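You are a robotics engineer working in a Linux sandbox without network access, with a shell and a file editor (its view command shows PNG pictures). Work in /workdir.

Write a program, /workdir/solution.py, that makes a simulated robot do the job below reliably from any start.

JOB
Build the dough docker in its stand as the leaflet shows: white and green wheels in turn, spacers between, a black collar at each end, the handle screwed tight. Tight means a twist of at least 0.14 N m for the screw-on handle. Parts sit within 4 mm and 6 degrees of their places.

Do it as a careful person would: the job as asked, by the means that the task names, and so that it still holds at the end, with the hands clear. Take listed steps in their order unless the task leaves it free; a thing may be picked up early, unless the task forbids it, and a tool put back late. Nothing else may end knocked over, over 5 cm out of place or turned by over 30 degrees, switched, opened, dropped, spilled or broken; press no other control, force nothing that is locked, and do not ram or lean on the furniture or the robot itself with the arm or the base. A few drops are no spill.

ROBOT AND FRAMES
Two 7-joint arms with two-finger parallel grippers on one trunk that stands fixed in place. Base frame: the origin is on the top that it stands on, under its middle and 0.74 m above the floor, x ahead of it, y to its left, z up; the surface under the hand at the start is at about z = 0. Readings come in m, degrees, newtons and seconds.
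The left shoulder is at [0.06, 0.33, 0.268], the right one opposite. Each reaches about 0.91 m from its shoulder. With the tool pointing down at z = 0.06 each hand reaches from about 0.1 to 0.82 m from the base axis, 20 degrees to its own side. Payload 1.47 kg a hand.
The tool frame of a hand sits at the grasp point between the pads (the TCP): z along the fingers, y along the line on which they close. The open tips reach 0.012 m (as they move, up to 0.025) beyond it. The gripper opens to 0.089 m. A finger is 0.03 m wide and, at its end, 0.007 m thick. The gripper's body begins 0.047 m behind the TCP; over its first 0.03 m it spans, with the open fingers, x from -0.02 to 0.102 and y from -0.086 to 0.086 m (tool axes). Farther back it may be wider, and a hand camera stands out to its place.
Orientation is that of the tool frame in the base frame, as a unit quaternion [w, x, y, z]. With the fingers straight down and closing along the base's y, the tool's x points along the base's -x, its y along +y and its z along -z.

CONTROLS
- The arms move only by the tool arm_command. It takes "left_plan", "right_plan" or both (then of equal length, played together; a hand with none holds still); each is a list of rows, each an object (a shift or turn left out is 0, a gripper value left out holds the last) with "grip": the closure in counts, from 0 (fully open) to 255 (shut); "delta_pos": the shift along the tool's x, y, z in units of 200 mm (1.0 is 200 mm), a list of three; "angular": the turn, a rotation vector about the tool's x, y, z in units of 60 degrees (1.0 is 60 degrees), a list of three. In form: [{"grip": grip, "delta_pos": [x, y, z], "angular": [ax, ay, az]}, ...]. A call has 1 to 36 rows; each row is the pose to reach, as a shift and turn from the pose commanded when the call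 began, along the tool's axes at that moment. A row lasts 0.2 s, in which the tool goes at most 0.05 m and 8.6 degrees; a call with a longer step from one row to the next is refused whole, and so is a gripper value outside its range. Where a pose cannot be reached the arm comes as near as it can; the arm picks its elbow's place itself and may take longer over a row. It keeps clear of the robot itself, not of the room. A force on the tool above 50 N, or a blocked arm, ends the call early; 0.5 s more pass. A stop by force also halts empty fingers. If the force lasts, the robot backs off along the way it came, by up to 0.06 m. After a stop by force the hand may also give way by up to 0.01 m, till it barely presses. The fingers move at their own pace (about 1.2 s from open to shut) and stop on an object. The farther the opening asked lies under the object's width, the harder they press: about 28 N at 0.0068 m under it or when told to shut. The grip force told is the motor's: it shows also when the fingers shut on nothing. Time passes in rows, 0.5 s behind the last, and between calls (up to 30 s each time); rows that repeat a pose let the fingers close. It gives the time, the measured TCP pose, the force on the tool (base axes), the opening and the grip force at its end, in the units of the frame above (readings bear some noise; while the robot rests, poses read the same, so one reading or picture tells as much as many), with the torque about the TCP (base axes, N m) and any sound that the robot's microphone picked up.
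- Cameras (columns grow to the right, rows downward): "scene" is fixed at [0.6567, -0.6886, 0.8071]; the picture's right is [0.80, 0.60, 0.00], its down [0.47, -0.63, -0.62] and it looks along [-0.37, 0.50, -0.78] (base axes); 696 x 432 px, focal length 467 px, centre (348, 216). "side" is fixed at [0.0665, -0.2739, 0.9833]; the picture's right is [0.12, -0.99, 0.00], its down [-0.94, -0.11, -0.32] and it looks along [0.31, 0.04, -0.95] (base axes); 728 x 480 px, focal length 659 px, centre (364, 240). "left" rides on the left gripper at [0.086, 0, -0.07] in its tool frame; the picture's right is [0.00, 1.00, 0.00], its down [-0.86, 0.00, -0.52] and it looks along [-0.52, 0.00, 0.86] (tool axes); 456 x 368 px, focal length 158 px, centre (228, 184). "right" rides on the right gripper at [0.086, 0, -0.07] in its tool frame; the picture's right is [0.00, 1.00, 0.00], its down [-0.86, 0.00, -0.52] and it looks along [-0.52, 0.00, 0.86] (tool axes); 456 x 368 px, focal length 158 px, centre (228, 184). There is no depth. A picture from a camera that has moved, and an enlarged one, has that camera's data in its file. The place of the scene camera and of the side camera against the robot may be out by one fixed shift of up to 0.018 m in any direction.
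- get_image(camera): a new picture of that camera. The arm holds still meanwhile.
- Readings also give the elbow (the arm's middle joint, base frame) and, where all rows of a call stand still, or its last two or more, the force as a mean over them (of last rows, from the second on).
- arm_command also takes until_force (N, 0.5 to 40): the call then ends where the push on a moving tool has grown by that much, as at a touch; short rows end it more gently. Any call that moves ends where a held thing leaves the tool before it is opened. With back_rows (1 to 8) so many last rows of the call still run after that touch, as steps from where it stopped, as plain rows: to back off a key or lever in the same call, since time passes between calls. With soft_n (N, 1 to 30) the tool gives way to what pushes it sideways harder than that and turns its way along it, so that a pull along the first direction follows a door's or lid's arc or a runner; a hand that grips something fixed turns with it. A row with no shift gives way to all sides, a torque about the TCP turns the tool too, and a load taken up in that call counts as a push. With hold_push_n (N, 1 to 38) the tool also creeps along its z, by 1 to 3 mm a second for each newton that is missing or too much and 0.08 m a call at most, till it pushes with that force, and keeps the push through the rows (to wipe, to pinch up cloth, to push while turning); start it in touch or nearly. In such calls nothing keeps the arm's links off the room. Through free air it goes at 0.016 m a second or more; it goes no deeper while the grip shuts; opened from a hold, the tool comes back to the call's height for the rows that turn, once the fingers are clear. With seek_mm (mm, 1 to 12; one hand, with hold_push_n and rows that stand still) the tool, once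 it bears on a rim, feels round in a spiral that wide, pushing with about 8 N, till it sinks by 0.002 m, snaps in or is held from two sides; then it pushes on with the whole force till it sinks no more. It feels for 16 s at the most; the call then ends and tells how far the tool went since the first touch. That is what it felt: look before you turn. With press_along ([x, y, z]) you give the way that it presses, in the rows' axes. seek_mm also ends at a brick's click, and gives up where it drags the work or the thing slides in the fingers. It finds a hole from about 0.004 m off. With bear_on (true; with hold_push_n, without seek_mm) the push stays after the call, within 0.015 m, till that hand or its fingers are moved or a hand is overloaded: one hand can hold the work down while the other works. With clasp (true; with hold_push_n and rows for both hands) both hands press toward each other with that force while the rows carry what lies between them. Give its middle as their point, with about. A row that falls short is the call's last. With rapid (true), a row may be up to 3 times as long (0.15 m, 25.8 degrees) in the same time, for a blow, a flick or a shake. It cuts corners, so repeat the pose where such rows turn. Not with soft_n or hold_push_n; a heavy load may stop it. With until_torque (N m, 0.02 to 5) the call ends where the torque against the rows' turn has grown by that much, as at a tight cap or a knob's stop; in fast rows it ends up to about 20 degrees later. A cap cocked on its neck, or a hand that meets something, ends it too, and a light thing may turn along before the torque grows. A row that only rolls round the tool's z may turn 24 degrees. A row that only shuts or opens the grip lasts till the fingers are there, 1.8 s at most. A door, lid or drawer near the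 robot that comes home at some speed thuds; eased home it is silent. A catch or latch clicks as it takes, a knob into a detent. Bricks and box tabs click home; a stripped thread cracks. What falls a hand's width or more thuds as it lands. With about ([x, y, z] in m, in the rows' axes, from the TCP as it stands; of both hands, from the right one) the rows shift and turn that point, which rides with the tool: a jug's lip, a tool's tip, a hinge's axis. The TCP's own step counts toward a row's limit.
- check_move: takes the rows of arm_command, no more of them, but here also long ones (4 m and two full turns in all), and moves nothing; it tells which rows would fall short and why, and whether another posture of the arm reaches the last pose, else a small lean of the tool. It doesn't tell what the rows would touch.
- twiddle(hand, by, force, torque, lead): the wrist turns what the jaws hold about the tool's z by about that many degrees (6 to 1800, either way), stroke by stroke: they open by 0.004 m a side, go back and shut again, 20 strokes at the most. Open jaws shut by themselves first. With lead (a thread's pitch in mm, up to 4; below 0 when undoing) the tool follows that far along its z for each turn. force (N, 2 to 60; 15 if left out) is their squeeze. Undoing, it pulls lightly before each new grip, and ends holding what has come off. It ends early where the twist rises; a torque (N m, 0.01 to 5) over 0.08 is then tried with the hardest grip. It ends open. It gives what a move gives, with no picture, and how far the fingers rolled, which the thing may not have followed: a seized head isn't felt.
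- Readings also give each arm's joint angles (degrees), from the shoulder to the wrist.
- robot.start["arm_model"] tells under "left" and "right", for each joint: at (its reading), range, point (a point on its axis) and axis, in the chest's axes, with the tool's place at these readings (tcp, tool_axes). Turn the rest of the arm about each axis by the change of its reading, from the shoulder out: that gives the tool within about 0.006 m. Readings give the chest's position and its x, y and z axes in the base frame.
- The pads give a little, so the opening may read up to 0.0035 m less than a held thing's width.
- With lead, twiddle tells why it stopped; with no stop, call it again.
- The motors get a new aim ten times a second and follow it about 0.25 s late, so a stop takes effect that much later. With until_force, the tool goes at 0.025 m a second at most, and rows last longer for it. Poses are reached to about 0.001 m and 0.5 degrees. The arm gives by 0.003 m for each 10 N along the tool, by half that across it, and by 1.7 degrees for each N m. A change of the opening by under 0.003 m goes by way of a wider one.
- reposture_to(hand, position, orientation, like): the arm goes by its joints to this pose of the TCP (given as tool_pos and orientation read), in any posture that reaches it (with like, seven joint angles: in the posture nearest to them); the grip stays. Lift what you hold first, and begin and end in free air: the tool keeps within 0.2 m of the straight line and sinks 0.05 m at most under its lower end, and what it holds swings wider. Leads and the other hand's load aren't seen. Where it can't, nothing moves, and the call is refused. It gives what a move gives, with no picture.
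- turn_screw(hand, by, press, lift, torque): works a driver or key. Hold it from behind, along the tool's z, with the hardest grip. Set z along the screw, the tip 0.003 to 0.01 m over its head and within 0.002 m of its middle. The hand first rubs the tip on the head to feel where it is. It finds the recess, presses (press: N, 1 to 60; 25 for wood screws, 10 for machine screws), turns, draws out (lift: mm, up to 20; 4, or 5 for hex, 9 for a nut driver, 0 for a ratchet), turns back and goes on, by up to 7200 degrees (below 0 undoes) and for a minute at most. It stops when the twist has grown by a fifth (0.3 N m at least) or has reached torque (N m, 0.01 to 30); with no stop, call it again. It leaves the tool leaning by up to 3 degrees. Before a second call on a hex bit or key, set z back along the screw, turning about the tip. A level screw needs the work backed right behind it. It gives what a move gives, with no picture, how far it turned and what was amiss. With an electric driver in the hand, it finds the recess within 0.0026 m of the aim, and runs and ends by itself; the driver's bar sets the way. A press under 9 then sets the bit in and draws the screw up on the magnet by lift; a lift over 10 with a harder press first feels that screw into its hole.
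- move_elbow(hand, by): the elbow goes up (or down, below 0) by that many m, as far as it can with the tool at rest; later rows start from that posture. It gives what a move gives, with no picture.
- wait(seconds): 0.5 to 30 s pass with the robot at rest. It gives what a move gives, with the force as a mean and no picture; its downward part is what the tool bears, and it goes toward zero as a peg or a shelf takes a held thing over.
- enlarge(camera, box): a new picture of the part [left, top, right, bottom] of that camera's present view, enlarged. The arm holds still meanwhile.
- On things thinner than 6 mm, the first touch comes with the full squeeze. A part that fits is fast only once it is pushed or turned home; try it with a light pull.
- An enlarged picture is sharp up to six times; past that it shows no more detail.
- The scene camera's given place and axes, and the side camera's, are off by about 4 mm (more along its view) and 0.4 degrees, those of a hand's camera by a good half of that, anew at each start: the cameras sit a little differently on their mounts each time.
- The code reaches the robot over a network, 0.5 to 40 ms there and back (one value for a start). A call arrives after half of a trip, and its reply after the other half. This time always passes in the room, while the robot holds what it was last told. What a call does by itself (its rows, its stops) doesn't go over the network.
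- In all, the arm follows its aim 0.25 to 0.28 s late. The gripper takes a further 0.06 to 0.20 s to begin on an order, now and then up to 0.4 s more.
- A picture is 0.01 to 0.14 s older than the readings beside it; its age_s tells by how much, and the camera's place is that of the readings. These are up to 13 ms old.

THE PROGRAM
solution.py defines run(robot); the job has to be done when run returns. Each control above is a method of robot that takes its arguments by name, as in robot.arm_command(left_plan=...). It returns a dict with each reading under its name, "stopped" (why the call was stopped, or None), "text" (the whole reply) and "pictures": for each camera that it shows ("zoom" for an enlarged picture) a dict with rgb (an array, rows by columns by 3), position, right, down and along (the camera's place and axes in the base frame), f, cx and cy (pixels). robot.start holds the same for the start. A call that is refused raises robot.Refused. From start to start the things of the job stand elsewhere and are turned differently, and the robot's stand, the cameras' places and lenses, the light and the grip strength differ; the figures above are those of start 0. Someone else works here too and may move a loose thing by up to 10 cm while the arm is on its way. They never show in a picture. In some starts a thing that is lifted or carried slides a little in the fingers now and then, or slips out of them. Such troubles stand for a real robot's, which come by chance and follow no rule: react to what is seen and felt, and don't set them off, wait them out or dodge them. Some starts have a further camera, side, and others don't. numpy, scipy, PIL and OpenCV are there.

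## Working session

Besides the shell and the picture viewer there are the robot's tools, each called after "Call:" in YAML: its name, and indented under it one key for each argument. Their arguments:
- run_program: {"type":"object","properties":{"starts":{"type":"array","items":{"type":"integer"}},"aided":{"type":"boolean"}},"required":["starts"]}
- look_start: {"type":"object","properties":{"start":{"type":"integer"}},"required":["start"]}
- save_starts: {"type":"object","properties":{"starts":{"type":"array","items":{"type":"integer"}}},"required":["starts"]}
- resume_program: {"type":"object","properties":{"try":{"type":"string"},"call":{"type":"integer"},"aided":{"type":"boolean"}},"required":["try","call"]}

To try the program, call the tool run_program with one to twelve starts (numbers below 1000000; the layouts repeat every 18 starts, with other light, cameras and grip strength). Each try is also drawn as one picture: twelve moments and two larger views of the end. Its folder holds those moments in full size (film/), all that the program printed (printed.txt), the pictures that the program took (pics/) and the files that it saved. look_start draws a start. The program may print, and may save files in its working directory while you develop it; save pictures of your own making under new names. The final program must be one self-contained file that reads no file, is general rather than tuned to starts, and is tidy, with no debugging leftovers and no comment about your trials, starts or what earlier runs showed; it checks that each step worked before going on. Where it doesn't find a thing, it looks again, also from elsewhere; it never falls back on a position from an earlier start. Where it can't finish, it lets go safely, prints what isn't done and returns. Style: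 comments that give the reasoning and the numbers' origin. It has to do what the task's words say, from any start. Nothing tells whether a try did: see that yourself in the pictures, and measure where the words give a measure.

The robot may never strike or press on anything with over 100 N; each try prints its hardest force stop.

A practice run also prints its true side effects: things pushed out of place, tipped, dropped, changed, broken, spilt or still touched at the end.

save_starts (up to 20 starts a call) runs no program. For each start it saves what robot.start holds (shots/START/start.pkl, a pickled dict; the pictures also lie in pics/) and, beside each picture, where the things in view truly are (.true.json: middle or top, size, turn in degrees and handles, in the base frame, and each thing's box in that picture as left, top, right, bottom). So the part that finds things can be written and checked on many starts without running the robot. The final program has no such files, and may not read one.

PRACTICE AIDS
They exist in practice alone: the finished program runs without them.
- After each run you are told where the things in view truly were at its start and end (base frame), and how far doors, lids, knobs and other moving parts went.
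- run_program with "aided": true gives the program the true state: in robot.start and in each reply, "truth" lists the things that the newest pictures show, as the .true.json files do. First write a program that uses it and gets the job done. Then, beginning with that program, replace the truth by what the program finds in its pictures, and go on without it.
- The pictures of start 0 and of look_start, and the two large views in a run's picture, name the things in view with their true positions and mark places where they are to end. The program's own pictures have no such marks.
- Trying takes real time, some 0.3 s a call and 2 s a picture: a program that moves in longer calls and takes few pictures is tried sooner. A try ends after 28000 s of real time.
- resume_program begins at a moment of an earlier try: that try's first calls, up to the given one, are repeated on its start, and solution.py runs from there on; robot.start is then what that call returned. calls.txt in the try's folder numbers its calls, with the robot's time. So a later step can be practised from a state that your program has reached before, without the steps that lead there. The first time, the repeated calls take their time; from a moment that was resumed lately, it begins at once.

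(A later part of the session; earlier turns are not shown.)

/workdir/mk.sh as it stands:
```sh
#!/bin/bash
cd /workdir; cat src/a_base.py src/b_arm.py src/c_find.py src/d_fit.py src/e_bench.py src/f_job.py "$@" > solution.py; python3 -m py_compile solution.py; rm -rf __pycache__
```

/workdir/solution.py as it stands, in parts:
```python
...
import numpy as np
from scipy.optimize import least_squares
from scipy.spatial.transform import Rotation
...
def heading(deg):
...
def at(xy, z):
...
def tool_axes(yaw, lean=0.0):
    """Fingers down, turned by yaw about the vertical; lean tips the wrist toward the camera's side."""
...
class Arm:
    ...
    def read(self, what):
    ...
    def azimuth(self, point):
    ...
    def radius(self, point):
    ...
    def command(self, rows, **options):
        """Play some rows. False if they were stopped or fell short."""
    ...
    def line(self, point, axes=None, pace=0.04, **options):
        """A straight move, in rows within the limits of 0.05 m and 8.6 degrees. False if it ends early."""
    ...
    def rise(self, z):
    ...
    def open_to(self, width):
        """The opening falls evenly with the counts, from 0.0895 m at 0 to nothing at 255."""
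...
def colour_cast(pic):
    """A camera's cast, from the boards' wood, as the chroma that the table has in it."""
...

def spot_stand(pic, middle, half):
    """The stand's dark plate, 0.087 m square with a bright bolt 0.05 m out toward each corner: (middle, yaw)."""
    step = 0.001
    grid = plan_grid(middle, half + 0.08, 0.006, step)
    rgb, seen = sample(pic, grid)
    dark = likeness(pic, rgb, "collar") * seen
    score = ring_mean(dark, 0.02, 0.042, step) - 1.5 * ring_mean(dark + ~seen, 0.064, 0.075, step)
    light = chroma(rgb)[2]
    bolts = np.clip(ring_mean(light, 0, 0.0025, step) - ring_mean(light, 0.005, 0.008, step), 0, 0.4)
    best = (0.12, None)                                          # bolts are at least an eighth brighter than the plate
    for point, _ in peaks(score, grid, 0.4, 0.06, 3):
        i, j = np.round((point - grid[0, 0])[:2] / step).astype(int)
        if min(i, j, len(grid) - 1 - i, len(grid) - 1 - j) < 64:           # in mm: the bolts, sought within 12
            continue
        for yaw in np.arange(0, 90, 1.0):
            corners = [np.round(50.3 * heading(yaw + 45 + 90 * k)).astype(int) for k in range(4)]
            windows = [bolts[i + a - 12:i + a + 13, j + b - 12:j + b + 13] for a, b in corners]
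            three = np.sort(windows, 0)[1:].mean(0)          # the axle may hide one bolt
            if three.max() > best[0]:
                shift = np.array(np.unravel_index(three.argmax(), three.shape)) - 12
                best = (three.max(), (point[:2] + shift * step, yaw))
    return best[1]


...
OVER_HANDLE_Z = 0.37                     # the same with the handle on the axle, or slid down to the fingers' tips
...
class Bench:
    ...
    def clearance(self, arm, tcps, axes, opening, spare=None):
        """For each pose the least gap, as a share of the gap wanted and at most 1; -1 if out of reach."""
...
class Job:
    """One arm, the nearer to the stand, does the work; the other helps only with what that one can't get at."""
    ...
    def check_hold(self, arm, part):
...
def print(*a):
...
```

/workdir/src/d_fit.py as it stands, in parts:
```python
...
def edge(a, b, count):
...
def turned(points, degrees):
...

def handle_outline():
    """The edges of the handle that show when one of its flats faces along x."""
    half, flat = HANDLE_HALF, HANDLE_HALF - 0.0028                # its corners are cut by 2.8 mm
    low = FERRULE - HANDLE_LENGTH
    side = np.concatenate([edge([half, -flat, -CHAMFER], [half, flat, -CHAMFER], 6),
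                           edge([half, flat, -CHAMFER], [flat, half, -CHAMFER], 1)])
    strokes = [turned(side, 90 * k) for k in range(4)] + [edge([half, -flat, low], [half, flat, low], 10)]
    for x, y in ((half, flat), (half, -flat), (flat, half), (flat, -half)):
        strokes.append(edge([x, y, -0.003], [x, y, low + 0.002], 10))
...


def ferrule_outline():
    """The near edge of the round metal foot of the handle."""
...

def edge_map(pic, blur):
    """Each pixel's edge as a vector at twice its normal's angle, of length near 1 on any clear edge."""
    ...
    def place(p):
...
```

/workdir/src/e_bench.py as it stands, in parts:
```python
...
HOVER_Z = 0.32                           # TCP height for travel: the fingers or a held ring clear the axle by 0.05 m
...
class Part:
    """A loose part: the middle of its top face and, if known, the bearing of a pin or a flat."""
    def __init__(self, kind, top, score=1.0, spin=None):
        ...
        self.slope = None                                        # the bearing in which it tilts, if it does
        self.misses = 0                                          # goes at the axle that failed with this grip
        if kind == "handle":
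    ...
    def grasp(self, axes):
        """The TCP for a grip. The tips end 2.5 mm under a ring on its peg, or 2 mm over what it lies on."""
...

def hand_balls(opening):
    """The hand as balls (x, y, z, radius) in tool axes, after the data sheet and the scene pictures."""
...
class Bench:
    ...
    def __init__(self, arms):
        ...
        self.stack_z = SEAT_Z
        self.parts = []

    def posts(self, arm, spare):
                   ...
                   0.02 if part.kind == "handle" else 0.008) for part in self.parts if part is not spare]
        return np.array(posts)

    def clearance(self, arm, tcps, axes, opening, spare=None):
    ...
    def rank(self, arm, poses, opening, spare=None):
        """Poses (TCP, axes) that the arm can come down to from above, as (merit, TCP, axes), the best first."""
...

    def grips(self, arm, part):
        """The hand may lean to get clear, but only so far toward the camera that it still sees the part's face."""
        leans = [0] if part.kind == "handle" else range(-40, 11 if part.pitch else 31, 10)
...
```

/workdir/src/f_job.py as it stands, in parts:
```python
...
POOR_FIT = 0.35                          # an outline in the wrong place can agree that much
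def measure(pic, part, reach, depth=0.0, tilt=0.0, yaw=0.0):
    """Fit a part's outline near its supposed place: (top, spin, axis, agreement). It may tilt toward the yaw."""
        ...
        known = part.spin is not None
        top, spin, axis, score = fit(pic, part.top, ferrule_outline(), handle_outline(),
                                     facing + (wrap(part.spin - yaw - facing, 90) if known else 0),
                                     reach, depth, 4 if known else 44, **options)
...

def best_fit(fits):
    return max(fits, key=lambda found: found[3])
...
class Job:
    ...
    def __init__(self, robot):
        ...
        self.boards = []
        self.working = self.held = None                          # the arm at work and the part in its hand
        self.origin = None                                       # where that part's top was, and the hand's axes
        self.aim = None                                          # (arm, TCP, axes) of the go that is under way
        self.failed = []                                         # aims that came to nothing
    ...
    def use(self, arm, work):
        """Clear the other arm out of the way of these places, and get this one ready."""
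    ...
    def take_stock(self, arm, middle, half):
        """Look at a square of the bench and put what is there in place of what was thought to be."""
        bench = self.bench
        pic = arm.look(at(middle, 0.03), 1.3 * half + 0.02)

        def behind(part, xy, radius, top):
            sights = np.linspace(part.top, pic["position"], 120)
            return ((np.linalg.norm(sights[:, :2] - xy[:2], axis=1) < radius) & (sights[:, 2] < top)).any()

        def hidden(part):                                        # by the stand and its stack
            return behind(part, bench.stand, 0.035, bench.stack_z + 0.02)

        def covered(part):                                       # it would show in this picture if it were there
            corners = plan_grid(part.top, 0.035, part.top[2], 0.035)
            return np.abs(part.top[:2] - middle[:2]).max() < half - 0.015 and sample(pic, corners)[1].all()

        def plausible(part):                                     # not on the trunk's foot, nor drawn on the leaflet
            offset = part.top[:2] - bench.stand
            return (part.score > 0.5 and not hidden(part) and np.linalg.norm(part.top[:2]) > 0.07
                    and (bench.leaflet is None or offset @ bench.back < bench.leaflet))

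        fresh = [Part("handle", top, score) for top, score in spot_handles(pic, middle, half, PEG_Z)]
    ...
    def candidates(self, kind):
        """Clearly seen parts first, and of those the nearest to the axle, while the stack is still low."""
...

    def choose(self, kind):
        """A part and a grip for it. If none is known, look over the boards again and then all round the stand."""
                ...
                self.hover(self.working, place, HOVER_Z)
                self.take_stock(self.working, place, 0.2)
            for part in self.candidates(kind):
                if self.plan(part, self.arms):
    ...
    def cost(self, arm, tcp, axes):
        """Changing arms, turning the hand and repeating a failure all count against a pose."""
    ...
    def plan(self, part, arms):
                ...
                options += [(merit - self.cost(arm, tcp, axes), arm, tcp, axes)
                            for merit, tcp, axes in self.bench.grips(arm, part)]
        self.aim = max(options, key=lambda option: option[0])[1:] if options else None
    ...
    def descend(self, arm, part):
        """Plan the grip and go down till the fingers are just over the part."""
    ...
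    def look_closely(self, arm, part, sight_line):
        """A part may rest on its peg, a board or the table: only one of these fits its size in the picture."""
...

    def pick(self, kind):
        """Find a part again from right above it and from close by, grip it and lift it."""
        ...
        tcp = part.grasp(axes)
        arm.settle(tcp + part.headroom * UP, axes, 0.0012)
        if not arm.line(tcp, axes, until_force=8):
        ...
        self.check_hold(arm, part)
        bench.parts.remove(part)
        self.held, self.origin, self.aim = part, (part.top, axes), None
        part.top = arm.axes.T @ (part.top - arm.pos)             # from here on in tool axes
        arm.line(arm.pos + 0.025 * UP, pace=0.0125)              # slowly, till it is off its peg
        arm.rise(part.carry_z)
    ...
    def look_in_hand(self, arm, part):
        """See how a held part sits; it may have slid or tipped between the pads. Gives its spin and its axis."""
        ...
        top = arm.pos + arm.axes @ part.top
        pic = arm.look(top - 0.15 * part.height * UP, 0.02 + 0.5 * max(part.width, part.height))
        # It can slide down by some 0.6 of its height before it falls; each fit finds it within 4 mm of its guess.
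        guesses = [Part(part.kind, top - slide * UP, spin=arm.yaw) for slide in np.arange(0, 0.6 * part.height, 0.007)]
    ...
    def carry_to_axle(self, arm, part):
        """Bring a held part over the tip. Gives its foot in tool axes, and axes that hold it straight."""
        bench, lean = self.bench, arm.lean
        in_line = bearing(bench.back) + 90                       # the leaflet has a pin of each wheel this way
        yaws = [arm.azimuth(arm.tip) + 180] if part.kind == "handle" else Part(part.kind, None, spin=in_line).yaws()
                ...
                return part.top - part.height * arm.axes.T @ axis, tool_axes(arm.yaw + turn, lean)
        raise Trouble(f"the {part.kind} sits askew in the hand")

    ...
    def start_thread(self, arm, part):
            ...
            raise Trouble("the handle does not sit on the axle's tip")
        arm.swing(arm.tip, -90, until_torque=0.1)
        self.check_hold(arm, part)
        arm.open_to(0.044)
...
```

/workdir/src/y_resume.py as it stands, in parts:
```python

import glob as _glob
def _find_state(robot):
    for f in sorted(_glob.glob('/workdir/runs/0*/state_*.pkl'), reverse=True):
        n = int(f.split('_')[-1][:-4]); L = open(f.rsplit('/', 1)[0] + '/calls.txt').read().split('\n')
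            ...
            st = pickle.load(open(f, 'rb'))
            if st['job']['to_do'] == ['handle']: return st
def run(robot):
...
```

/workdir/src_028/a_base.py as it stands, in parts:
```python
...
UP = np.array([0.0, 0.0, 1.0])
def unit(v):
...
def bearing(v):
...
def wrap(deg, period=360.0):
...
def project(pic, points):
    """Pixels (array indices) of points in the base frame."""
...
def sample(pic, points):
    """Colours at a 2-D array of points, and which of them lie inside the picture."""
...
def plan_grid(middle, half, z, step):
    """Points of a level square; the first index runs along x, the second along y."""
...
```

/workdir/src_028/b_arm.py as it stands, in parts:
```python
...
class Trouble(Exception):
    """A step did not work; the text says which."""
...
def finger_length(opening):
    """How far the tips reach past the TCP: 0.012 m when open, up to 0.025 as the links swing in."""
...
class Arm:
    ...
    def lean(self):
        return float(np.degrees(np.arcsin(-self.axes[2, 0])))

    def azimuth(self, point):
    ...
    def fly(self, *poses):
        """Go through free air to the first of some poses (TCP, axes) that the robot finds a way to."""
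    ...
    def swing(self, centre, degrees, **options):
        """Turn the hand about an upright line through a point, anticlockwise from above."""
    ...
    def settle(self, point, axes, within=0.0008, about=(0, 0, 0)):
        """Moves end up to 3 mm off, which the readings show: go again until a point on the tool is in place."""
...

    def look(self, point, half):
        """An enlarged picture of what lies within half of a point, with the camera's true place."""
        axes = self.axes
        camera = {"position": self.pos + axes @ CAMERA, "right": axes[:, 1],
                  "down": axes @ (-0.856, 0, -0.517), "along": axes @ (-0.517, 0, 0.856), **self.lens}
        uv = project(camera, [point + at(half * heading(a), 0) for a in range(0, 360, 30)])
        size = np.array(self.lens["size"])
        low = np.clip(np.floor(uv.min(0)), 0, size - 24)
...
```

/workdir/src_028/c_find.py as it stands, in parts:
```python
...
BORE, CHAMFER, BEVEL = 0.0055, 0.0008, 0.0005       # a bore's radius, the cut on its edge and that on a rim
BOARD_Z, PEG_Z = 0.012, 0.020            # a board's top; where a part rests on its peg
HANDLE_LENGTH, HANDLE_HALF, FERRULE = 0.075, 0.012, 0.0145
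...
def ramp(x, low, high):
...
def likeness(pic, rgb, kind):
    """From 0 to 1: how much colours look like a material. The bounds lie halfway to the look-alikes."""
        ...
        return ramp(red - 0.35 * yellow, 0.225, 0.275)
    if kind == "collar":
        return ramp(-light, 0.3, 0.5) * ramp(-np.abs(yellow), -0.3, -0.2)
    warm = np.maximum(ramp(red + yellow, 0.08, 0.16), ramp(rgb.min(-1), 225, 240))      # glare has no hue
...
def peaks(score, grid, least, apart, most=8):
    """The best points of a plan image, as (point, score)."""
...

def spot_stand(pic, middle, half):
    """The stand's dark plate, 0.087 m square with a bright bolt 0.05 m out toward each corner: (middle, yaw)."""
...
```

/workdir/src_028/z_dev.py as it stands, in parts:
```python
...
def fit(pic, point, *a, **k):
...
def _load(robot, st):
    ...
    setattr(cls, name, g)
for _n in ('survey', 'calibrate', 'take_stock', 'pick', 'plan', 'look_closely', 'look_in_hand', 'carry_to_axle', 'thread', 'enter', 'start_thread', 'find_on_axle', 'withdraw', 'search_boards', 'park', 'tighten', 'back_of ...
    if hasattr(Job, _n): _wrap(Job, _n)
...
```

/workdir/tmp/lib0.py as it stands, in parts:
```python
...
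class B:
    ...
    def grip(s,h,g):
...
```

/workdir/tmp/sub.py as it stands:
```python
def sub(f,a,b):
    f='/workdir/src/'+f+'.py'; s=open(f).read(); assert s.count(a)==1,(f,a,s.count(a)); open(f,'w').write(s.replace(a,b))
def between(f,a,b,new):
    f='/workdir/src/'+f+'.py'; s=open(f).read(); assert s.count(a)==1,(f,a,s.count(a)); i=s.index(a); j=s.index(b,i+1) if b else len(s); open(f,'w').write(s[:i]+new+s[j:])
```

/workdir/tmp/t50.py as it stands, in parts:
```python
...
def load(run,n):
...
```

```bash
cd /workdir; cat > tmp/e6.py <<'EOF'
from sub import *
between('c_find','''        for yaw in np.arange(0, 90, 1.0):
''','''    return best[1]''','''        matches = []                                             # for each degree of yaw and each shift
        for yaw in range(90):
            corners = [np.round(50.3 * heading(yaw + 45 + 90 * k)).astype(int) for k in range(4)]
            windows = [bolts[i + a - 12:i + a + 13, j + b - 12:j + b + 13] for a, b in corners]
            matches.append(np.sort(windows, 0)[1:].mean(0))      # the axle may hide one bolt
        matches = gaussian_filter(np.array(matches), (2, 1, 1), mode=("wrap", "nearest", "nearest"))
        if matches.max() > best[0]:
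            yaw, *shift = np.unravel_index(matches.argmax(), matches.shape)
            best = (matches.max(), (point[:2] + (np.array(shift) - 12) * step, float(yaw)))
''')
sub('a_base','''from scipy.optimize''','''from scipy.ndimage import gaussian_filter
from scipy.optimize''')
EOF
cd tmp; python3 e6.py; cd ..; ./mk.sh; cat > tmp/t52.py <<'EOF'
from t50 import *
import glob,solution,importlib.util
src=open('/workdir/solution.py').read().replace("    return best[1]\n","    return best[1] and (*best[1], best[0])\n"); ns={}; exec(src,ns)
old={}; exec(open('/workdir/runs/028_start171/solution.py').read().replace("    return best[1]\n","    return best[1] and (*best[1], best[0])\n"),old)
for d in sorted(glob.glob('/workdir/runs/02[2-8]_*')):
    fs=sorted(glob.glob(d+'/pics/*_zoom.png')); n=fs[0].split('/')[-1][:-9]
    p,tcp,A=load(d.split('/')[-1],n); p['cast']=colour_cast(p)
    mid=tcp[:2]+0.05*A[:2,0]
    a,b=ns['spot_stand'](p,mid,0.15),old['spot_stand'](dict(p),mid,0.15)
    print(d[-12:],a and '%s %.0f %.2f'%a,'| old',b and '%s %.0f %.2f'%b)
EOF
cd tmp; python3 t52.py
```

```text
022_start144 [ 0.3421 -0.2296] 45 0.38 | old [ 0.3421 -0.2296] 42 0.40
022_start148 [ 0.2285 -0.0518] 0 0.38 | old [ 0.2265 -0.0528] 0 0.40
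022_start152 [ 0.3395 -0.2261] 45 0.37 | old [ 0.3385 -0.2261] 43 0.40
022_start157 [ 0.3402 -0.2267] 45 0.37 | old [ 0.3382 -0.2257] 43 0.40
022_start159 [ 0.3361 -0.2281] 45 0.38 | old [ 0.3351 -0.2281] 42 0.40
022_start161 [0.328  0.2517] 0 0.38 | old [0.325  0.2517] 0 0.40
023_start144 [ 0.3418 -0.2296] 45 0.38 | old [ 0.3418 -0.2296] 42 0.40
023_start148 [ 0.2281 -0.0515] 0 0.38 | old [ 0.2261 -0.0515] 0 0.40
023_start152 [ 0.3397 -0.2258] 45 0.38 | old [ 0.3397 -0.2268] 42 0.40
023_start157 [ 0.3405 -0.2266] 45 0.38 | old [ 0.3405 -0.2266] 42 0.40
024_start162 [ 0.3399 -0.2278] 45 0.38 | old [ 0.3399 -0.2288] 42 0.40
024_start163 [ 0.3385 -0.2243] 45 0.37 | old [ 0.3385 -0.2243] 42 0.40
024_start164 [0.3371 0.158 ] 45 0.37 | old [0.3361 0.157 ] 43 0.40
024_start165 [0.3357 0.1592] 45 0.36 | old [0.3357 0.1602] 43 0.40
024_start166 [ 0.2254 -0.0491] 0 0.38 | old [ 0.2224 -0.0501] 0 0.40
024_start167 [ 0.3412 -0.2259] 45 0.37 | old [ 0.3412 -0.2249] 42 0.40
024_start168 [ 0.3383 -0.2251] 45 0.37 | old [ 0.3363 -0.2251] 43 0.40
024_start169 [ 0.3408 -0.2289] 45 0.37 | old [ 0.3398 -0.2299] 43 0.40
024_start170 [ 0.336  -0.2233] 45 0.37 | old [ 0.336  -0.2243] 42 0.40
s/025_start1 [ 0.3391 -0.2217] 45 0.38 | old [ 0.3371 -0.2217] 42 0.40
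s/025_start2 [0.34   0.1558] 45 0.37 | old [0.339  0.1558] 43 0.40
s/025_start6 [ 0.3401 -0.2316] 45 0.37 | old [ 0.3411 -0.2306] 42 0.40
s/026_start1 [ 0.3391 -0.2217] 45 0.38 | old [ 0.3381 -0.2217] 42 0.40
s/026_start2 [0.3398 0.156 ] 45 0.37 | old [0.3388 0.155 ] 43 0.40
s/026_start3 [0.3381 0.1592] 45 0.38 | old [0.3381 0.1592] 42 0.40
s/026_start5 [ 0.3395 -0.2242] 45 0.37 | old [ 0.3395 -0.2242] 42 0.40
/027_start10 [0.3359 0.1568] 45 0.37 | old [0.3349 0.1558] 43 0.40
/027_start11 [0.3392 0.1552] 45 0.37 | old [0.3382 0.1542] 43 0.40
s/027_start9 [0.3065 0.1212] 45 0.37 | old [0.3045 0.1202] 43 0.40
028_start171 [0.3034 0.1209] 45 0.37 | old [0.3024 0.1189] 43 0.40
028_start172 [0.3403 0.1524] 45 0.37 | old [0.3383 0.1524] 43 0.40
028_start173 [0.3363 0.1624] 45 0.37 | old [0.3353 0.1614] 43 0.40
028_start174 [ 0.3411 -0.2271] 45 0.36 | old [ 0.3401 -0.2271] 43 0.40
028_start175 [ 0.3378 -0.2234] 45 0.38 | old [ 0.3378 -0.2244] 42 0.40
028_start176 [0.339  0.1628] 45 0.37 | old [0.339  0.1628] 42 0.40
028_start177 [ 0.3371 -0.2254] 45 0.38 | old [ 0.3371 -0.2254] 42 0.40
028_start178 [ 0.3367 -0.2263] 45 0.37 | old [ 0.3357 -0.2253] 43 0.40
028_start179 [0.3316 0.2513] 0 0.38 | old [0.3286 0.2503] 0 0.40
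```

```bash
cd /workdir; cat > tmp/t53.py <<'EOF'
import sys,pickle,glob,numpy as np
sys.dont_write_bytecode=True
import os; os.chdir('/tmp')
exec(open('/workdir/solution.py').read()); exec(open('/workdir/src/z_dev.py').read())
class R: start={}; Refused=Exception
for f in ('024_start162/state_356','024_start164/state_365','024_start166/state_367','027_start9/state_429'):
    job=_load(R(),pickle.load(open(f'/workdir/runs/{f}.pkl','rb'))); arm=job.working; b=job.bench; b.parts=[]
    builtins.print(f,arm.name,'radius %.2f'%arm.radius(arm.tip), 'leaflet %.2f'%b.leaflet)
    for lean in (45,60,75,88):
        rolls=np.arange(0,360,15); ax=[tool_axes(arm.azimuth(arm.tip)+r,lean) for r in rolls]
        c=np.minimum(*[b.clearance(arm,[at(arm.tip,z)]*len(ax),ax,0.024) for z in (0.29,0.37)])
        builtins.print(lean,' '.join('%d'%r if x>0.3 else '.' for r,x in zip(rolls,c)))
EOF
python3 tmp/t53.py; cat > src/y_hdrop.py <<'EOF'

_pick0 = Job.pick; _dropped = []
def _dropping(self, kind):
    _pick0(self, kind)
    if _dropped: return
    _dropped.append(1)
    arm = self.working
    rng = np.random.default_rng(int(self.robot.start['t'] * 10) + SEED)
    z, lean = rng.uniform(0.11, 0.17), rng.uniform(-7, 7)
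    xy = self.origin[0][:2] + rng.normal(0, 0.003, 2)
    print('Trying DROP z %.3f lean %.0f' % (z, lean))
    arm.line(at(xy, z), tool_axes(arm.yaw, lean)); arm.open_to(0.034); arm.command([{"grip": 255}]); arm.rise(OVER_HANDLE_Z)
    self.check_hold(arm, self.held)
Job.pick = _dropping
SEED = 0
EOF
```

```text
024_start162/state_356 right radius 0.30 leaflet 0.21
45 . 15 30 45 60 75 90 105 120 135 150 165 180 195 210 225 240 255 270 285 300 315 330 345
60 . . 30 45 60 75 90 105 120 135 150 165 180 195 210 225 240 255 270 285 300 315 330 .
75 . . . 45 60 75 90 105 120 135 150 165 180 195 210 225 240 255 270 285 300 315 . .
88 . . . 45 60 75 90 105 120 135 150 165 180 195 210 225 240 255 270 285 300 315 . .
024_start164/state_365 left radius 0.33 leaflet 0.22
45 . 15 30 45 60 75 90 105 120 135 150 165 180 195 210 225 240 255 270 285 300 315 330 345
60 . . 30 45 60 75 90 105 120 135 150 165 180 195 210 225 240 255 270 285 300 315 330 .
75 . . 30 45 60 75 90 105 120 135 150 165 180 195 210 225 240 255 270 285 300 315 330 .
88 . . . 45 60 75 90 105 120 135 150 165 180 195 210 225 240 255 270 285 300 315 . .
024_start166/state_367 right radius 0.33 leaflet 0.24
45 . 15 30 45 60 75 90 105 120 135 150 165 180 195 210 225 240 255 270 285 300 315 330 345
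60 . . 30 45 60 75 90 105 120 135 150 165 180 195 210 225 240 255 270 285 300 315 330 .
75 . . 30 45 60 75 90 105 120 135 150 165 180 195 210 225 240 255 270 285 300 315 330 .
88 . . . 45 60 75 90 105 120 135 150 165 180 195 210 225 240 255 . . 300 315 . .
027_start9/state_429 left radius 0.32 leaflet 0.23
45 . 15 30 45 60 75 90 105 120 135 150 165 180 195 210 225 240 255 270 285 300 315 330 345
60 . . 30 45 60 75 90 105 120 135 150 165 180 195 210 225 240 255 270 285 300 315 330 .
75 . . . 45 60 75 90 105 120 135 150 165 180 195 210 225 240 255 270 285 300 315 . .
88 . . . 45 60 75 90 105 120 135 150 165 180 195 210 225 240 255 270 285 300 315 . .
```

```bash
cd /workdir; cat > tmp/t54.py <<'EOF'
from t50 import *
p,tcp,A=load('028_start176',481)
p2,_,_=load('031_start176',460)
p3,_,_=load('028_start176',441)
ims=[]
for pic,xy in ((p3,(0.293,0.001)),(p3,(0.345,-0.068)),(p3,(0.223,-0.052)),(p,(0.222,0.039)),(p,(0.293,0.001))):
    im=cv2.resize(pic['rgb'],None,fx=4,fy=4,interpolation=cv2.INTER_CUBIC)
    for r,z,c in ((0.008,0.012,(255,0,0)),(0.008,0.02,(0,255,0)),(0.003,0.03,(0,0,255))):
        uv=project(pic,[at(np.array(xy)+r*heading(a),z) for a in range(0,360,20)])
        for u in (uv+0.5)*4: cv2.circle(im,(int(u[0]),int(u[1])),1,c,-1)
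    c=((project(pic,at(xy,0.02))+0.5)*4).astype(int)
    im=cv2.copyMakeBorder(im,2000,2000,2000,2000,0); c=np.clip(c,-1800,3600)+2000
    ims.append(im[c[1]-140:c[1]+140,c[0]-140:c[0]+140])
Image.fromarray(np.hstack(ims)).save('m.png')
EOF
cd tmp; python3 t54.py
```

```text
(no output)
```

View /workdir/tmp/m.png

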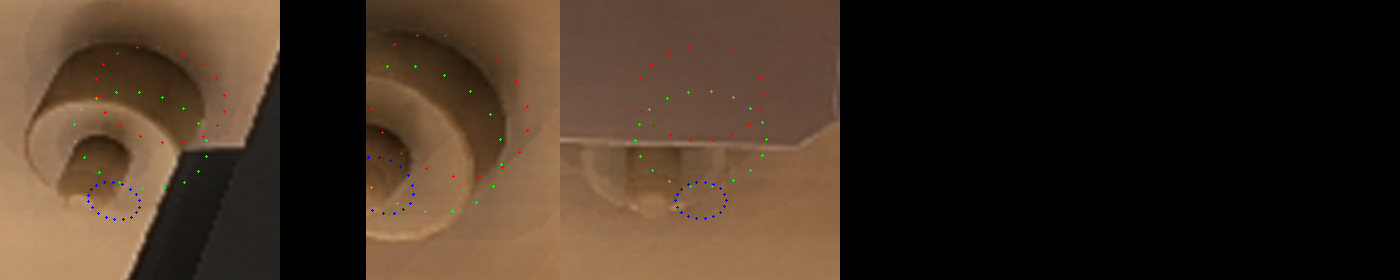

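```bash
cd /workdir; cp -r src src_035; cat > tmp/e7.py <<'EOF'
from sub import *
# ---- arm
sub('b_arm','''        return float(np.degrees(np.arcsin(-self.axes[2, 0])))
''','''        return bearing(-self.axes[2, [2, 0]])
''')
sub('b_arm','''    def look(self, point, half):
        """An enlarged picture of what lies within half of a point, with the camera's true place."""
''','''    def look(self, point, half, below=0.0):
        """An enlarged picture of what lies within half of a point and so far below it, with the camera's true place."""
''')
sub('b_arm','''        uv = project(camera, [point + at(half * heading(a), 0) for a in range(0, 360, 30)])
''','''        uv = project(camera, [point + at(half * heading(a), 0) for a in range(0, 360, 30)] + [point - below * UP])
''')
# ---- find
sub('c_find','''    if kind == "collar":
        return ramp(-light''','''    if kind == "brass":
        return ramp(yellow, 0.65, 0.85) * ramp(red, 0.05, 0.15)
    if kind == "collar":
        return ramp(-light''')
sub('c_find','''def spot_stand(''','''def spot_fallen_handle(pic, middle, half):
    """Where the picture is most like a handle on its side, as (its middle, bearing of its brass foot, score)."""
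    step = 0.002
    grid = plan_grid(middle, half, BOARD_Z + HANDLE_HALF, step)
    rgb, seen = sample(pic, grid)
    wood, brass = ((likeness(pic, rgb, kind) * seen).astype(np.float32) for kind in ("handle", "brass"))
    offsets, joint = plan_grid((0, 0), 0.056, 0, step)[..., :2], HANDLE_LENGTH / 2 - FERRULE

    def mean(image, mask):
        return cv2.filter2D(image, -1, (mask / mask.sum()).astype(np.float32), borderType=cv2.BORDER_CONSTANT)

    found = []
    for way in range(0, 360, 10):
        along, across = offsets @ heading(way), np.abs(offsets @ heading(way + 90))
        beyond = np.maximum(np.abs(along) - HANDLE_LENGTH / 2, across - HANDLE_HALF)       # how far outside it
        score = (mean(wood, (beyond < 0) & (along < joint)) + 0.3 * mean(brass, (beyond < 0) & (along > joint))
                 - 1.3 * mean(wood, (beyond > 0.006) & (beyond < 0.014)))
        found += [(point, way, value) for point, value in peaks(score, grid, 0.5, 0.05, 1)]
    return max(found, key=lambda match: match[2], default=None)


def spot_stand(''')
# ---- fit
between('d_fit','''def handle_outline():''','''    for x, y in ((half, flat)''','''def handle_outline(from_above=True):
    """The edges of the handle that show when one of its flats faces along x."""
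    half, flat = HANDLE_HALF, HANDLE_HALF - 0.0028                # its corners are cut by 2.8 mm
    low = FERRULE - HANDLE_LENGTH
    side = np.concatenate([edge([half, -flat, -CHAMFER], [half, flat, -CHAMFER], 6),
                           edge([half, flat, -CHAMFER], [flat, half, -CHAMFER], 1)])
    strokes = [turned(side, 90 * k) for k in range(4 if from_above else 1)]
    strokes.append(edge([half, -flat, low], [half, flat, low], 10))
''')
sub('d_fit','''def edge_map(''','''def fallen_outline():
    """The handle on its side about its middle, with its foot along x."""
    standing = np.concatenate([handle_outline(from_above=False), ferrule_outline()])
    return (standing + HANDLE_LENGTH / 2 * UP)[..., ::-1] * (-1, 1, 1)


def edge_map(''')
# ---- bench
sub('e_bench','''        self.misses = 0 ''','''        self.lean = 0.0                                          # once held, the hand's lean at which it hangs straight
        self.misses = 0 ''')
sub('e_bench','''def hand_balls(''','''    def poses(self):
        """The hand may lean to get clear, but only so far toward the camera that it still sees the part's face."""
        leans = [0] if self.kind == "handle" else range(-40, 11 if self.pitch else 31, 10)
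        frames = [tool_axes(yaw, lean) for yaw in self.yaws() for lean in leans]
        return [(self.grasp(axes), axes) for axes in frames]


class FallenHandle(Part):
    """The handle on its side. It is gripped with its foot toward the camera; leaning the hand then sets it upright."""

    def __init__(self, middle, way):
        super().__init__("handle", middle - HANDLE_LENGTH / 2 * way)
        self.way = way                                           # from its top to its foot

    def poses(self):
        """Grips along its upper half, with the fingers' lowest corner 3 mm over its underside."""
        poses = []
        for lean in (0, -15, -30):
            axes = tool_axes(bearing(self.way), lean)
            past = (HANDLE_HALF - 0.003 - 0.015 * abs(axes[2, 0])) / -axes[2, 2]
            poses += [(self.top + far * self.way - axes[:, 2] * (finger_length(self.width) - past), axes)
                      for far in (0.03, 0.02, 0.04, 0.01)]
        return poses


def hand_balls(''')
sub('e_bench','''- past)


    def poses(self):
        """The hand''','''- past)

    def poses(self):
        """The hand''')
between('e_bench','''
    def grips(self, arm, part):''',None,'')
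sub('e_bench','''        self.parts = []
''','''        self.parts, self.pegs = [], []                          # pegs: those that parts have been taken from
''')
sub('e_bench','''        return np.array(posts)
''','''        posts += [(*peg, radius, top, 0.003) for peg in self.pegs for radius, top in ((0.0095, PEG_Z), (0.0035, 0.028))]
        return np.array(posts)
''')
# ---- job
sub('f_job','''for merit, tcp, axes in self.bench.grips(arm, part)]''','''for merit, tcp, axes in self.bench.rank(arm, part.poses(), part.opening, part)]''')
sub('f_job','''        top, spin, axis, score = fit(pic, part.top, ferrule_outline(), handle_outline(),
''','''        outline = handle_outline(from_above=pic["position"][2] > part.top[2])
        top, spin, axis, score = fit(pic, part.top, ferrule_outline(), outline,
''')
sub('f_job','''def best_fit(''','''def measure_fallen(pic, middle, way):
    """Fit the handle on its side; one end may rest on a peg or a board's edge. Gives (the part, agreement)."""
    frame = Rotation.from_euler("z", way, degrees=True).as_matrix()
    middle, spin, up, score = fit(pic, middle, np.zeros((0, 2, 3)), fallen_outline(), 0.0, 0.006, 0.012, 8, 16, frame)
    along = at(heading(way + spin), 0)
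    return FallenHandle(middle, unit(along - UP * (along @ up) / up[2])), score


def best_fit(''')
sub('f_job','''                self.take_stock(self.working, place, 0.2)
''','''                pic = self.take_stock(self.working, place, 0.2)
                if kind == "handle":
                    self.seek_fallen_handle(pic, place)
''')
sub('f_job','''    def choose(self, kind):''','''    def seek_fallen_handle(self, pic, place):
        """From one side a lying handle can pass for a standing one, so the better fitting outline decides."""
        bench, match = self.bench, spot_fallen_handle(pic, place, 0.2)
        if match is None or (bench.leaflet is not None and (match[0][:2] - bench.stand) @ bench.back > bench.leaflet):
            return
        pic = self.working.look(match[0], 0.07)
        fallen, score = measure_fallen(pic, *match[:2])
        if score > max([POOR_FIT] + [measure(pic, part, 0.01)[3] for part in self.candidates("handle")]):
            bench.parts = [fallen]

    def choose(self, kind):''')
between('f_job','''    def pick(self, kind):''','''        arm.settle(tcp + part.headroom * UP, axes, 0.0012)''','''    def approach(self, arm, part):
        """Find a part again from right above it and from close by. Gives it, and the TCP and axes for its grip."""
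        pic = self.take_stock(arm, part.top, 0.13)
        near = [p for p in self.bench.parts if p.kind == part.kind and np.linalg.norm(p.top - part.top) < 0.025]
        if not near:
            raise Trouble(f"the {part.kind} is no longer where it was")
        part = max(near, key=lambda p: p.score)
        part.top, part.spin, _, _ = measure(pic, part, 0.01)
        self.descend(arm, part)
        self.look_closely(arm, part, part.top - pic["position"])
        yaw = min(part.yaws(), key=lambda y: abs(wrap(y - arm.yaw))) if part.pitch else arm.yaw
        axes = tool_axes(yaw, round(arm.lean, -1))
        part.lean = round(arm.lean, -1)
        return part, part.grasp(axes), axes

    def approach_fallen(self, arm, part):
        """The same for the handle on its side."""
        for _ in range(2):
            middle = part.top + part.height / 2 * part.way
            part, score = measure_fallen(arm.look(middle, 0.055), middle, bearing(part.way))
            if score < POOR_FIT:
                raise Trouble("the fallen handle is not seen clearly")
            self.bench.parts = [part]
            self.descend(arm, part)
        part.lean = arm.lean + np.degrees(np.arccos(-part.way[2]))
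        return part, *self.aim[1:]

    def pick(self, kind):
        """Go to a part of a kind, grip it and lift it."""
        bench = self.bench
        part = self.choose(kind)
        arm, tcp, axes = self.aim
        self.use(arm, self.boards if arm is self.arms[0] else [part.top, bench.stand])
        arm.fly((at(tcp, HOVER_Z), axes))
        arm.open_to(part.opening)
        part, tcp, axes = (self.approach_fallen if isinstance(part, FallenHandle) else self.approach)(arm, part)
''')
sub('f_job','''        bench.parts.remove(part)
''','''        bench.parts.remove(part)
        if abs(part.top[2] - part.height - PEG_Z) < 0.002:
            bench.pegs.append(part.top[:2])
''')
sub('f_job','''        pic = arm.look(top - 0.15 * part.height * UP, 0.02 + 0.5 * max(part.width, part.height))
''','''        pic = arm.look(top - 0.15 * part.height * UP, 0.02 + 0.5 * max(part.width, part.height), 1.1 * part.height)
''')
between('f_job','''        bench, lean = self.bench, arm.lean
''','''        raise Trouble(f"the {part.kind} sits askew''','''        bench = self.bench
        in_line = bearing(bench.back) + 90                       # the leaflet has a pin of each wheel this way
        yaws = Part(part.kind, None, spin=in_line).yaws()
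        if part.kind == "handle":                                # a hand on its side has no room toward the shoulder
            yaws = arm.azimuth(arm.tip) + np.array([180] if abs(part.lean) < 30 else [60, 90, 120, 240, 270, 300])
        over = arm.tip + (0, 0, part.height + 0.01)
        for _ in range(3):
            frames = [tool_axes(yaw, part.lean) for yaw in yaws]
            ranked = bench.rank(arm, [(over - axes @ part.top, axes) for axes in frames], part.width)
            ranked.sort(key=lambda option: self.cost(arm, *option[1:]) - option[0])
            arm.fly(*((at(tcp, part.carry_z), axes) for _, tcp, axes in ranked))
            self.aim = (arm, arm.pos, arm.axes)
            spin, axis = self.look_in_hand(arm, part)
            tilt = np.degrees(np.arcsin(axis[:2] @ heading(arm.yaw)))
            part.lean = arm.lean + tilt * (abs(tilt) > 2.5)      # less than that is the fit's own scatter
            if abs(tilt) < 7:                                    # else lean the hand, and look again
                turn = wrap(in_line - spin, part.pitch) if part.kind in ("white", "green") else 0
                return part.top - part.height * arm.axes.T @ axis, tool_axes(arm.yaw + turn, part.lean)
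''')
sub('f_job','''        arm.swing(arm.tip, -90, until_torque=0.1)
''','''        if abs(arm.lean) < 30:                                   # a hand on its side has no room to swing round
            arm.swing(arm.tip, -90, until_torque=0.1)
''')
sub('f_job','''            self.held = None
            if arm.read("finger_force") > 5:''','''            self.held = None
            self.bench.parts = [part for part in self.bench.parts if self.to_do != ["handle"]]
            if arm.read("finger_force") > 5:''')
EOF
cd tmp && python3 e7.py; cd ..; sed -i "s/'back_off', 'set_down')/'back_off', 'set_down', 'seek_fallen_handle', 'approach_fallen')/" src/z_dev.py
python3 - <<'EOF'
s=open('/workdir/src/y_resume.py').read()
s=s.replace("    try:\n        while","""    L = open(_state_file[0].rsplit('/', 1)[0] + '/log.txt').read().split('\\n')
    job.bench.pegs = []
    for i, l in enumerate(L):
        if l.startswith('>> look_closely') and 'handle' not in l:
            fits = [m for m in L[i + 2:i + 9] if m.startswith('   fit')]
            if fits: job.bench.pegs.append(np.array([float(x) for x in fits[0].split('[')[1].split(']')[0].split()])[:2])
    try:
        while""").replace("if st['job']['to_do'] == ['handle']: return st","if st['job']['to_do'] == ['handle']: _state_file.append(f); return st").replace("import glob as _glob","import glob as _glob\n_state_file = []").replace("runs/0*/","runs/02[47]*/")
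open('/workdir/src/y_resume.py','w').write(s)
EOF
./mk.sh src/z_dev.py src/y_resume.py src/y_hdrop.py; awk 'length>120 {print FILENAME": "FNR": "length}' src/[a-f]_*
```

```text
(no output)
```

Call:
resume_program:
  try: "024_start162"
  call: 356

```text
start 162: the program ran to its end; ended at 614 s after 91 calls; force stops 0; side effects: none; picture: runs/036_start162/film.png
truly, at the start (base frame, m): end collar middle [0.545, -0.443, 0.025], turned -28.0 degrees; fine pin wheel middle [0.283, -0.027, 0.025], turned -52.0 degrees; spacer middle [0.494, -0.416, 0.025], turned -14.0 degrees; coarse pin wheel middle [0.488, -0.232, 0.025], turned -7.0 degrees; spacer middle [0.442, -0.389, 0.025], turned 0.0 degrees; fine pin wheel middle [0.328, -0.102, 0.025], turned -24.0 degrees; spacer middle [0.391, -0.362, 0.025], turned 14.0 degrees; coarse pin wheel middle [0.524, -0.349, 0.025], turned 21.0 degrees; spacer middle [0.144, -0.105, 0.025], turned -3.0 degrees; fine pin wheel middle [0.208, -0.071, 0.025], turned 4.0 degrees; spacer middle [0.173, -0.155, 0.025], turned 11.0 degrees; coarse pin wheel middle [0.447, -0.309, 0.025], turned 49.0 degrees; spacer middle [0.203, -0.205, 0.025], turned 25.0 degrees; fine pin wheel middle [0.253, -0.146, 0.025], turned 32.0 degrees; end collar middle [0.114, -0.055, 0.025], turned 39.0 degrees; screw-on handle middle [0.565, -0.272, 0.058], turned -28.0 degrees
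truly, at the end (base frame, m): end collar middle [0.34, -0.226, 0.218], turned -30.0 degrees; fine pin wheel middle [0.34, -0.226, 0.208], turned -49.0 degrees; coarse pin wheel middle [0.34, -0.226, 0.151], turned -60.0 degrees; fine pin wheel middle [0.34, -0.226, 0.132], turned -36.0 degrees; coarse pin wheel middle [0.34, -0.226, 0.189], turned 20.0 degrees; fine pin wheel middle [0.34, -0.226, 0.17], turned -7.0 degrees; coarse pin wheel middle [0.34, -0.226, 0.114], turned 20.0 degrees; fine pin wheel middle [0.339, -0.226, 0.095], turned 36.0 degrees; screw-on handle middle [0.34, -0.226, 0.264], turned 17.0 degrees; docker axle middle [0.34, -0.226, 0.122], turned -48.0 degrees; peg board middle [0.232, -0.087, 0.014], turned -59.0 degrees; docker leaflet middle [0.555, -0.006, 0.133], turned -48.0 degrees; peg board middle [0.507, -0.327, 0.014], turned -28.0 degrees
13 Trying DROP z 0.116 lean 5
90 Done
```

```bash
cd /workdir && ls && ls src && cat mk.sh && wc -l src/*.py && cat src/y_hdrop.py src/y_resume.py
```

```text
mk.sh
pics
runs
shots
solution.py
src
src_018
src_023
src_024
src_026
src_027
src_028
src_035
start0
tmp
a_base.py
b_arm.py
c_find.py
d_fit.py
e_bench.py
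f_job.py
x_collect.py
y_drop.py
y_hdrop.py
y_miss.py
y_probe.py
y_resume.py
y_slide.py
z_dev.py
#!/bin/bash
cd /workdir; cat src/a_base.py src/b_arm.py src/c_find.py src/d_fit.py src/e_bench.py src/f_job.py "$@" > solution.py; python3 -m py_compile solution.py; rm -rf __pycache__
   88 src/a_base.py
  210 src/b_arm.py
  173 src/c_find.py
  154 src/d_fit.py
  135 src/e_bench.py
  587 src/f_job.py
   24 src/x_collect.py
   12 src/y_drop.py
   15 src/y_hdrop.py
   11 src/y_miss.py
   22 src/y_probe.py
   26 src/y_resume.py
   15 src/y_slide.py
   64 src/z_dev.py
 1536 total

_pick0 = Job.pick; _dropped = []
def _dropping(self, kind):
    _pick0(self, kind)
    if _dropped: return
    _dropped.append(1)
    arm = self.working
    rng = np.random.default_rng(int(self.robot.start['t'] * 10) + SEED)
    z, lean = rng.uniform(0.11, 0.17), rng.uniform(-7, 7)
    xy = self.origin[0][:2] + rng.normal(0, 0.003, 2)
    print('Trying DROP z %.3f lean %.0f' % (z, lean))
    arm.line(at(xy, z), tool_axes(arm.yaw, lean)); arm.open_to(0.034); arm.command([{"grip": 255}]); arm.rise(OVER_HANDLE_Z)
    self.check_hold(arm, self.held)
Job.pick = _dropping
SEED = 0

import glob as _glob
_state_file = []
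def _find_state(robot):
    for f in sorted(_glob.glob('/workdir/runs/02[47]*/state_*.pkl'), reverse=True):
        n = int(f.split('_')[-1][:-4]); L = open(f.rsplit('/', 1)[0] + '/calls.txt').read().split('\n')
        t = [float(l.split()[1]) for l in L if l.split()[:1] == [str(n)]]
        if t and abs(t[0] - robot.start['t']) < 0.06:
            st = pickle.load(open(f, 'rb'))
            if st['job']['to_do'] == ['handle']: _state_file.append(f); return st
def run(robot):
    robot = _Robot(robot)
    job = _load(robot, _find_state(robot))
    job.bench.parts = [Part(p.kind, p.top, p.score, p.spin) for p in job.bench.parts]
    L = open(_state_file[0].rsplit('/', 1)[0] + '/log.txt').read().split('\n')
    job.bench.pegs = []
    for i, l in enumerate(L):
        if l.startswith('>> look_closely') and 'handle' not in l:
            fits = [m for m in L[i + 2:i + 9] if m.startswith('   fit')]
            if fits: job.bench.pegs.append(np.array([float(x) for x in fits[0].split('[')[1].split(']')[0].split()])[:2])
    try:
        while job.to_do:
            job.fit_part(job.to_do[0]); job.to_do.pop(0)
        print('Done')
    except (Trouble, robot.Refused) as t: print('Not done', t)
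    job.withdraw()
```

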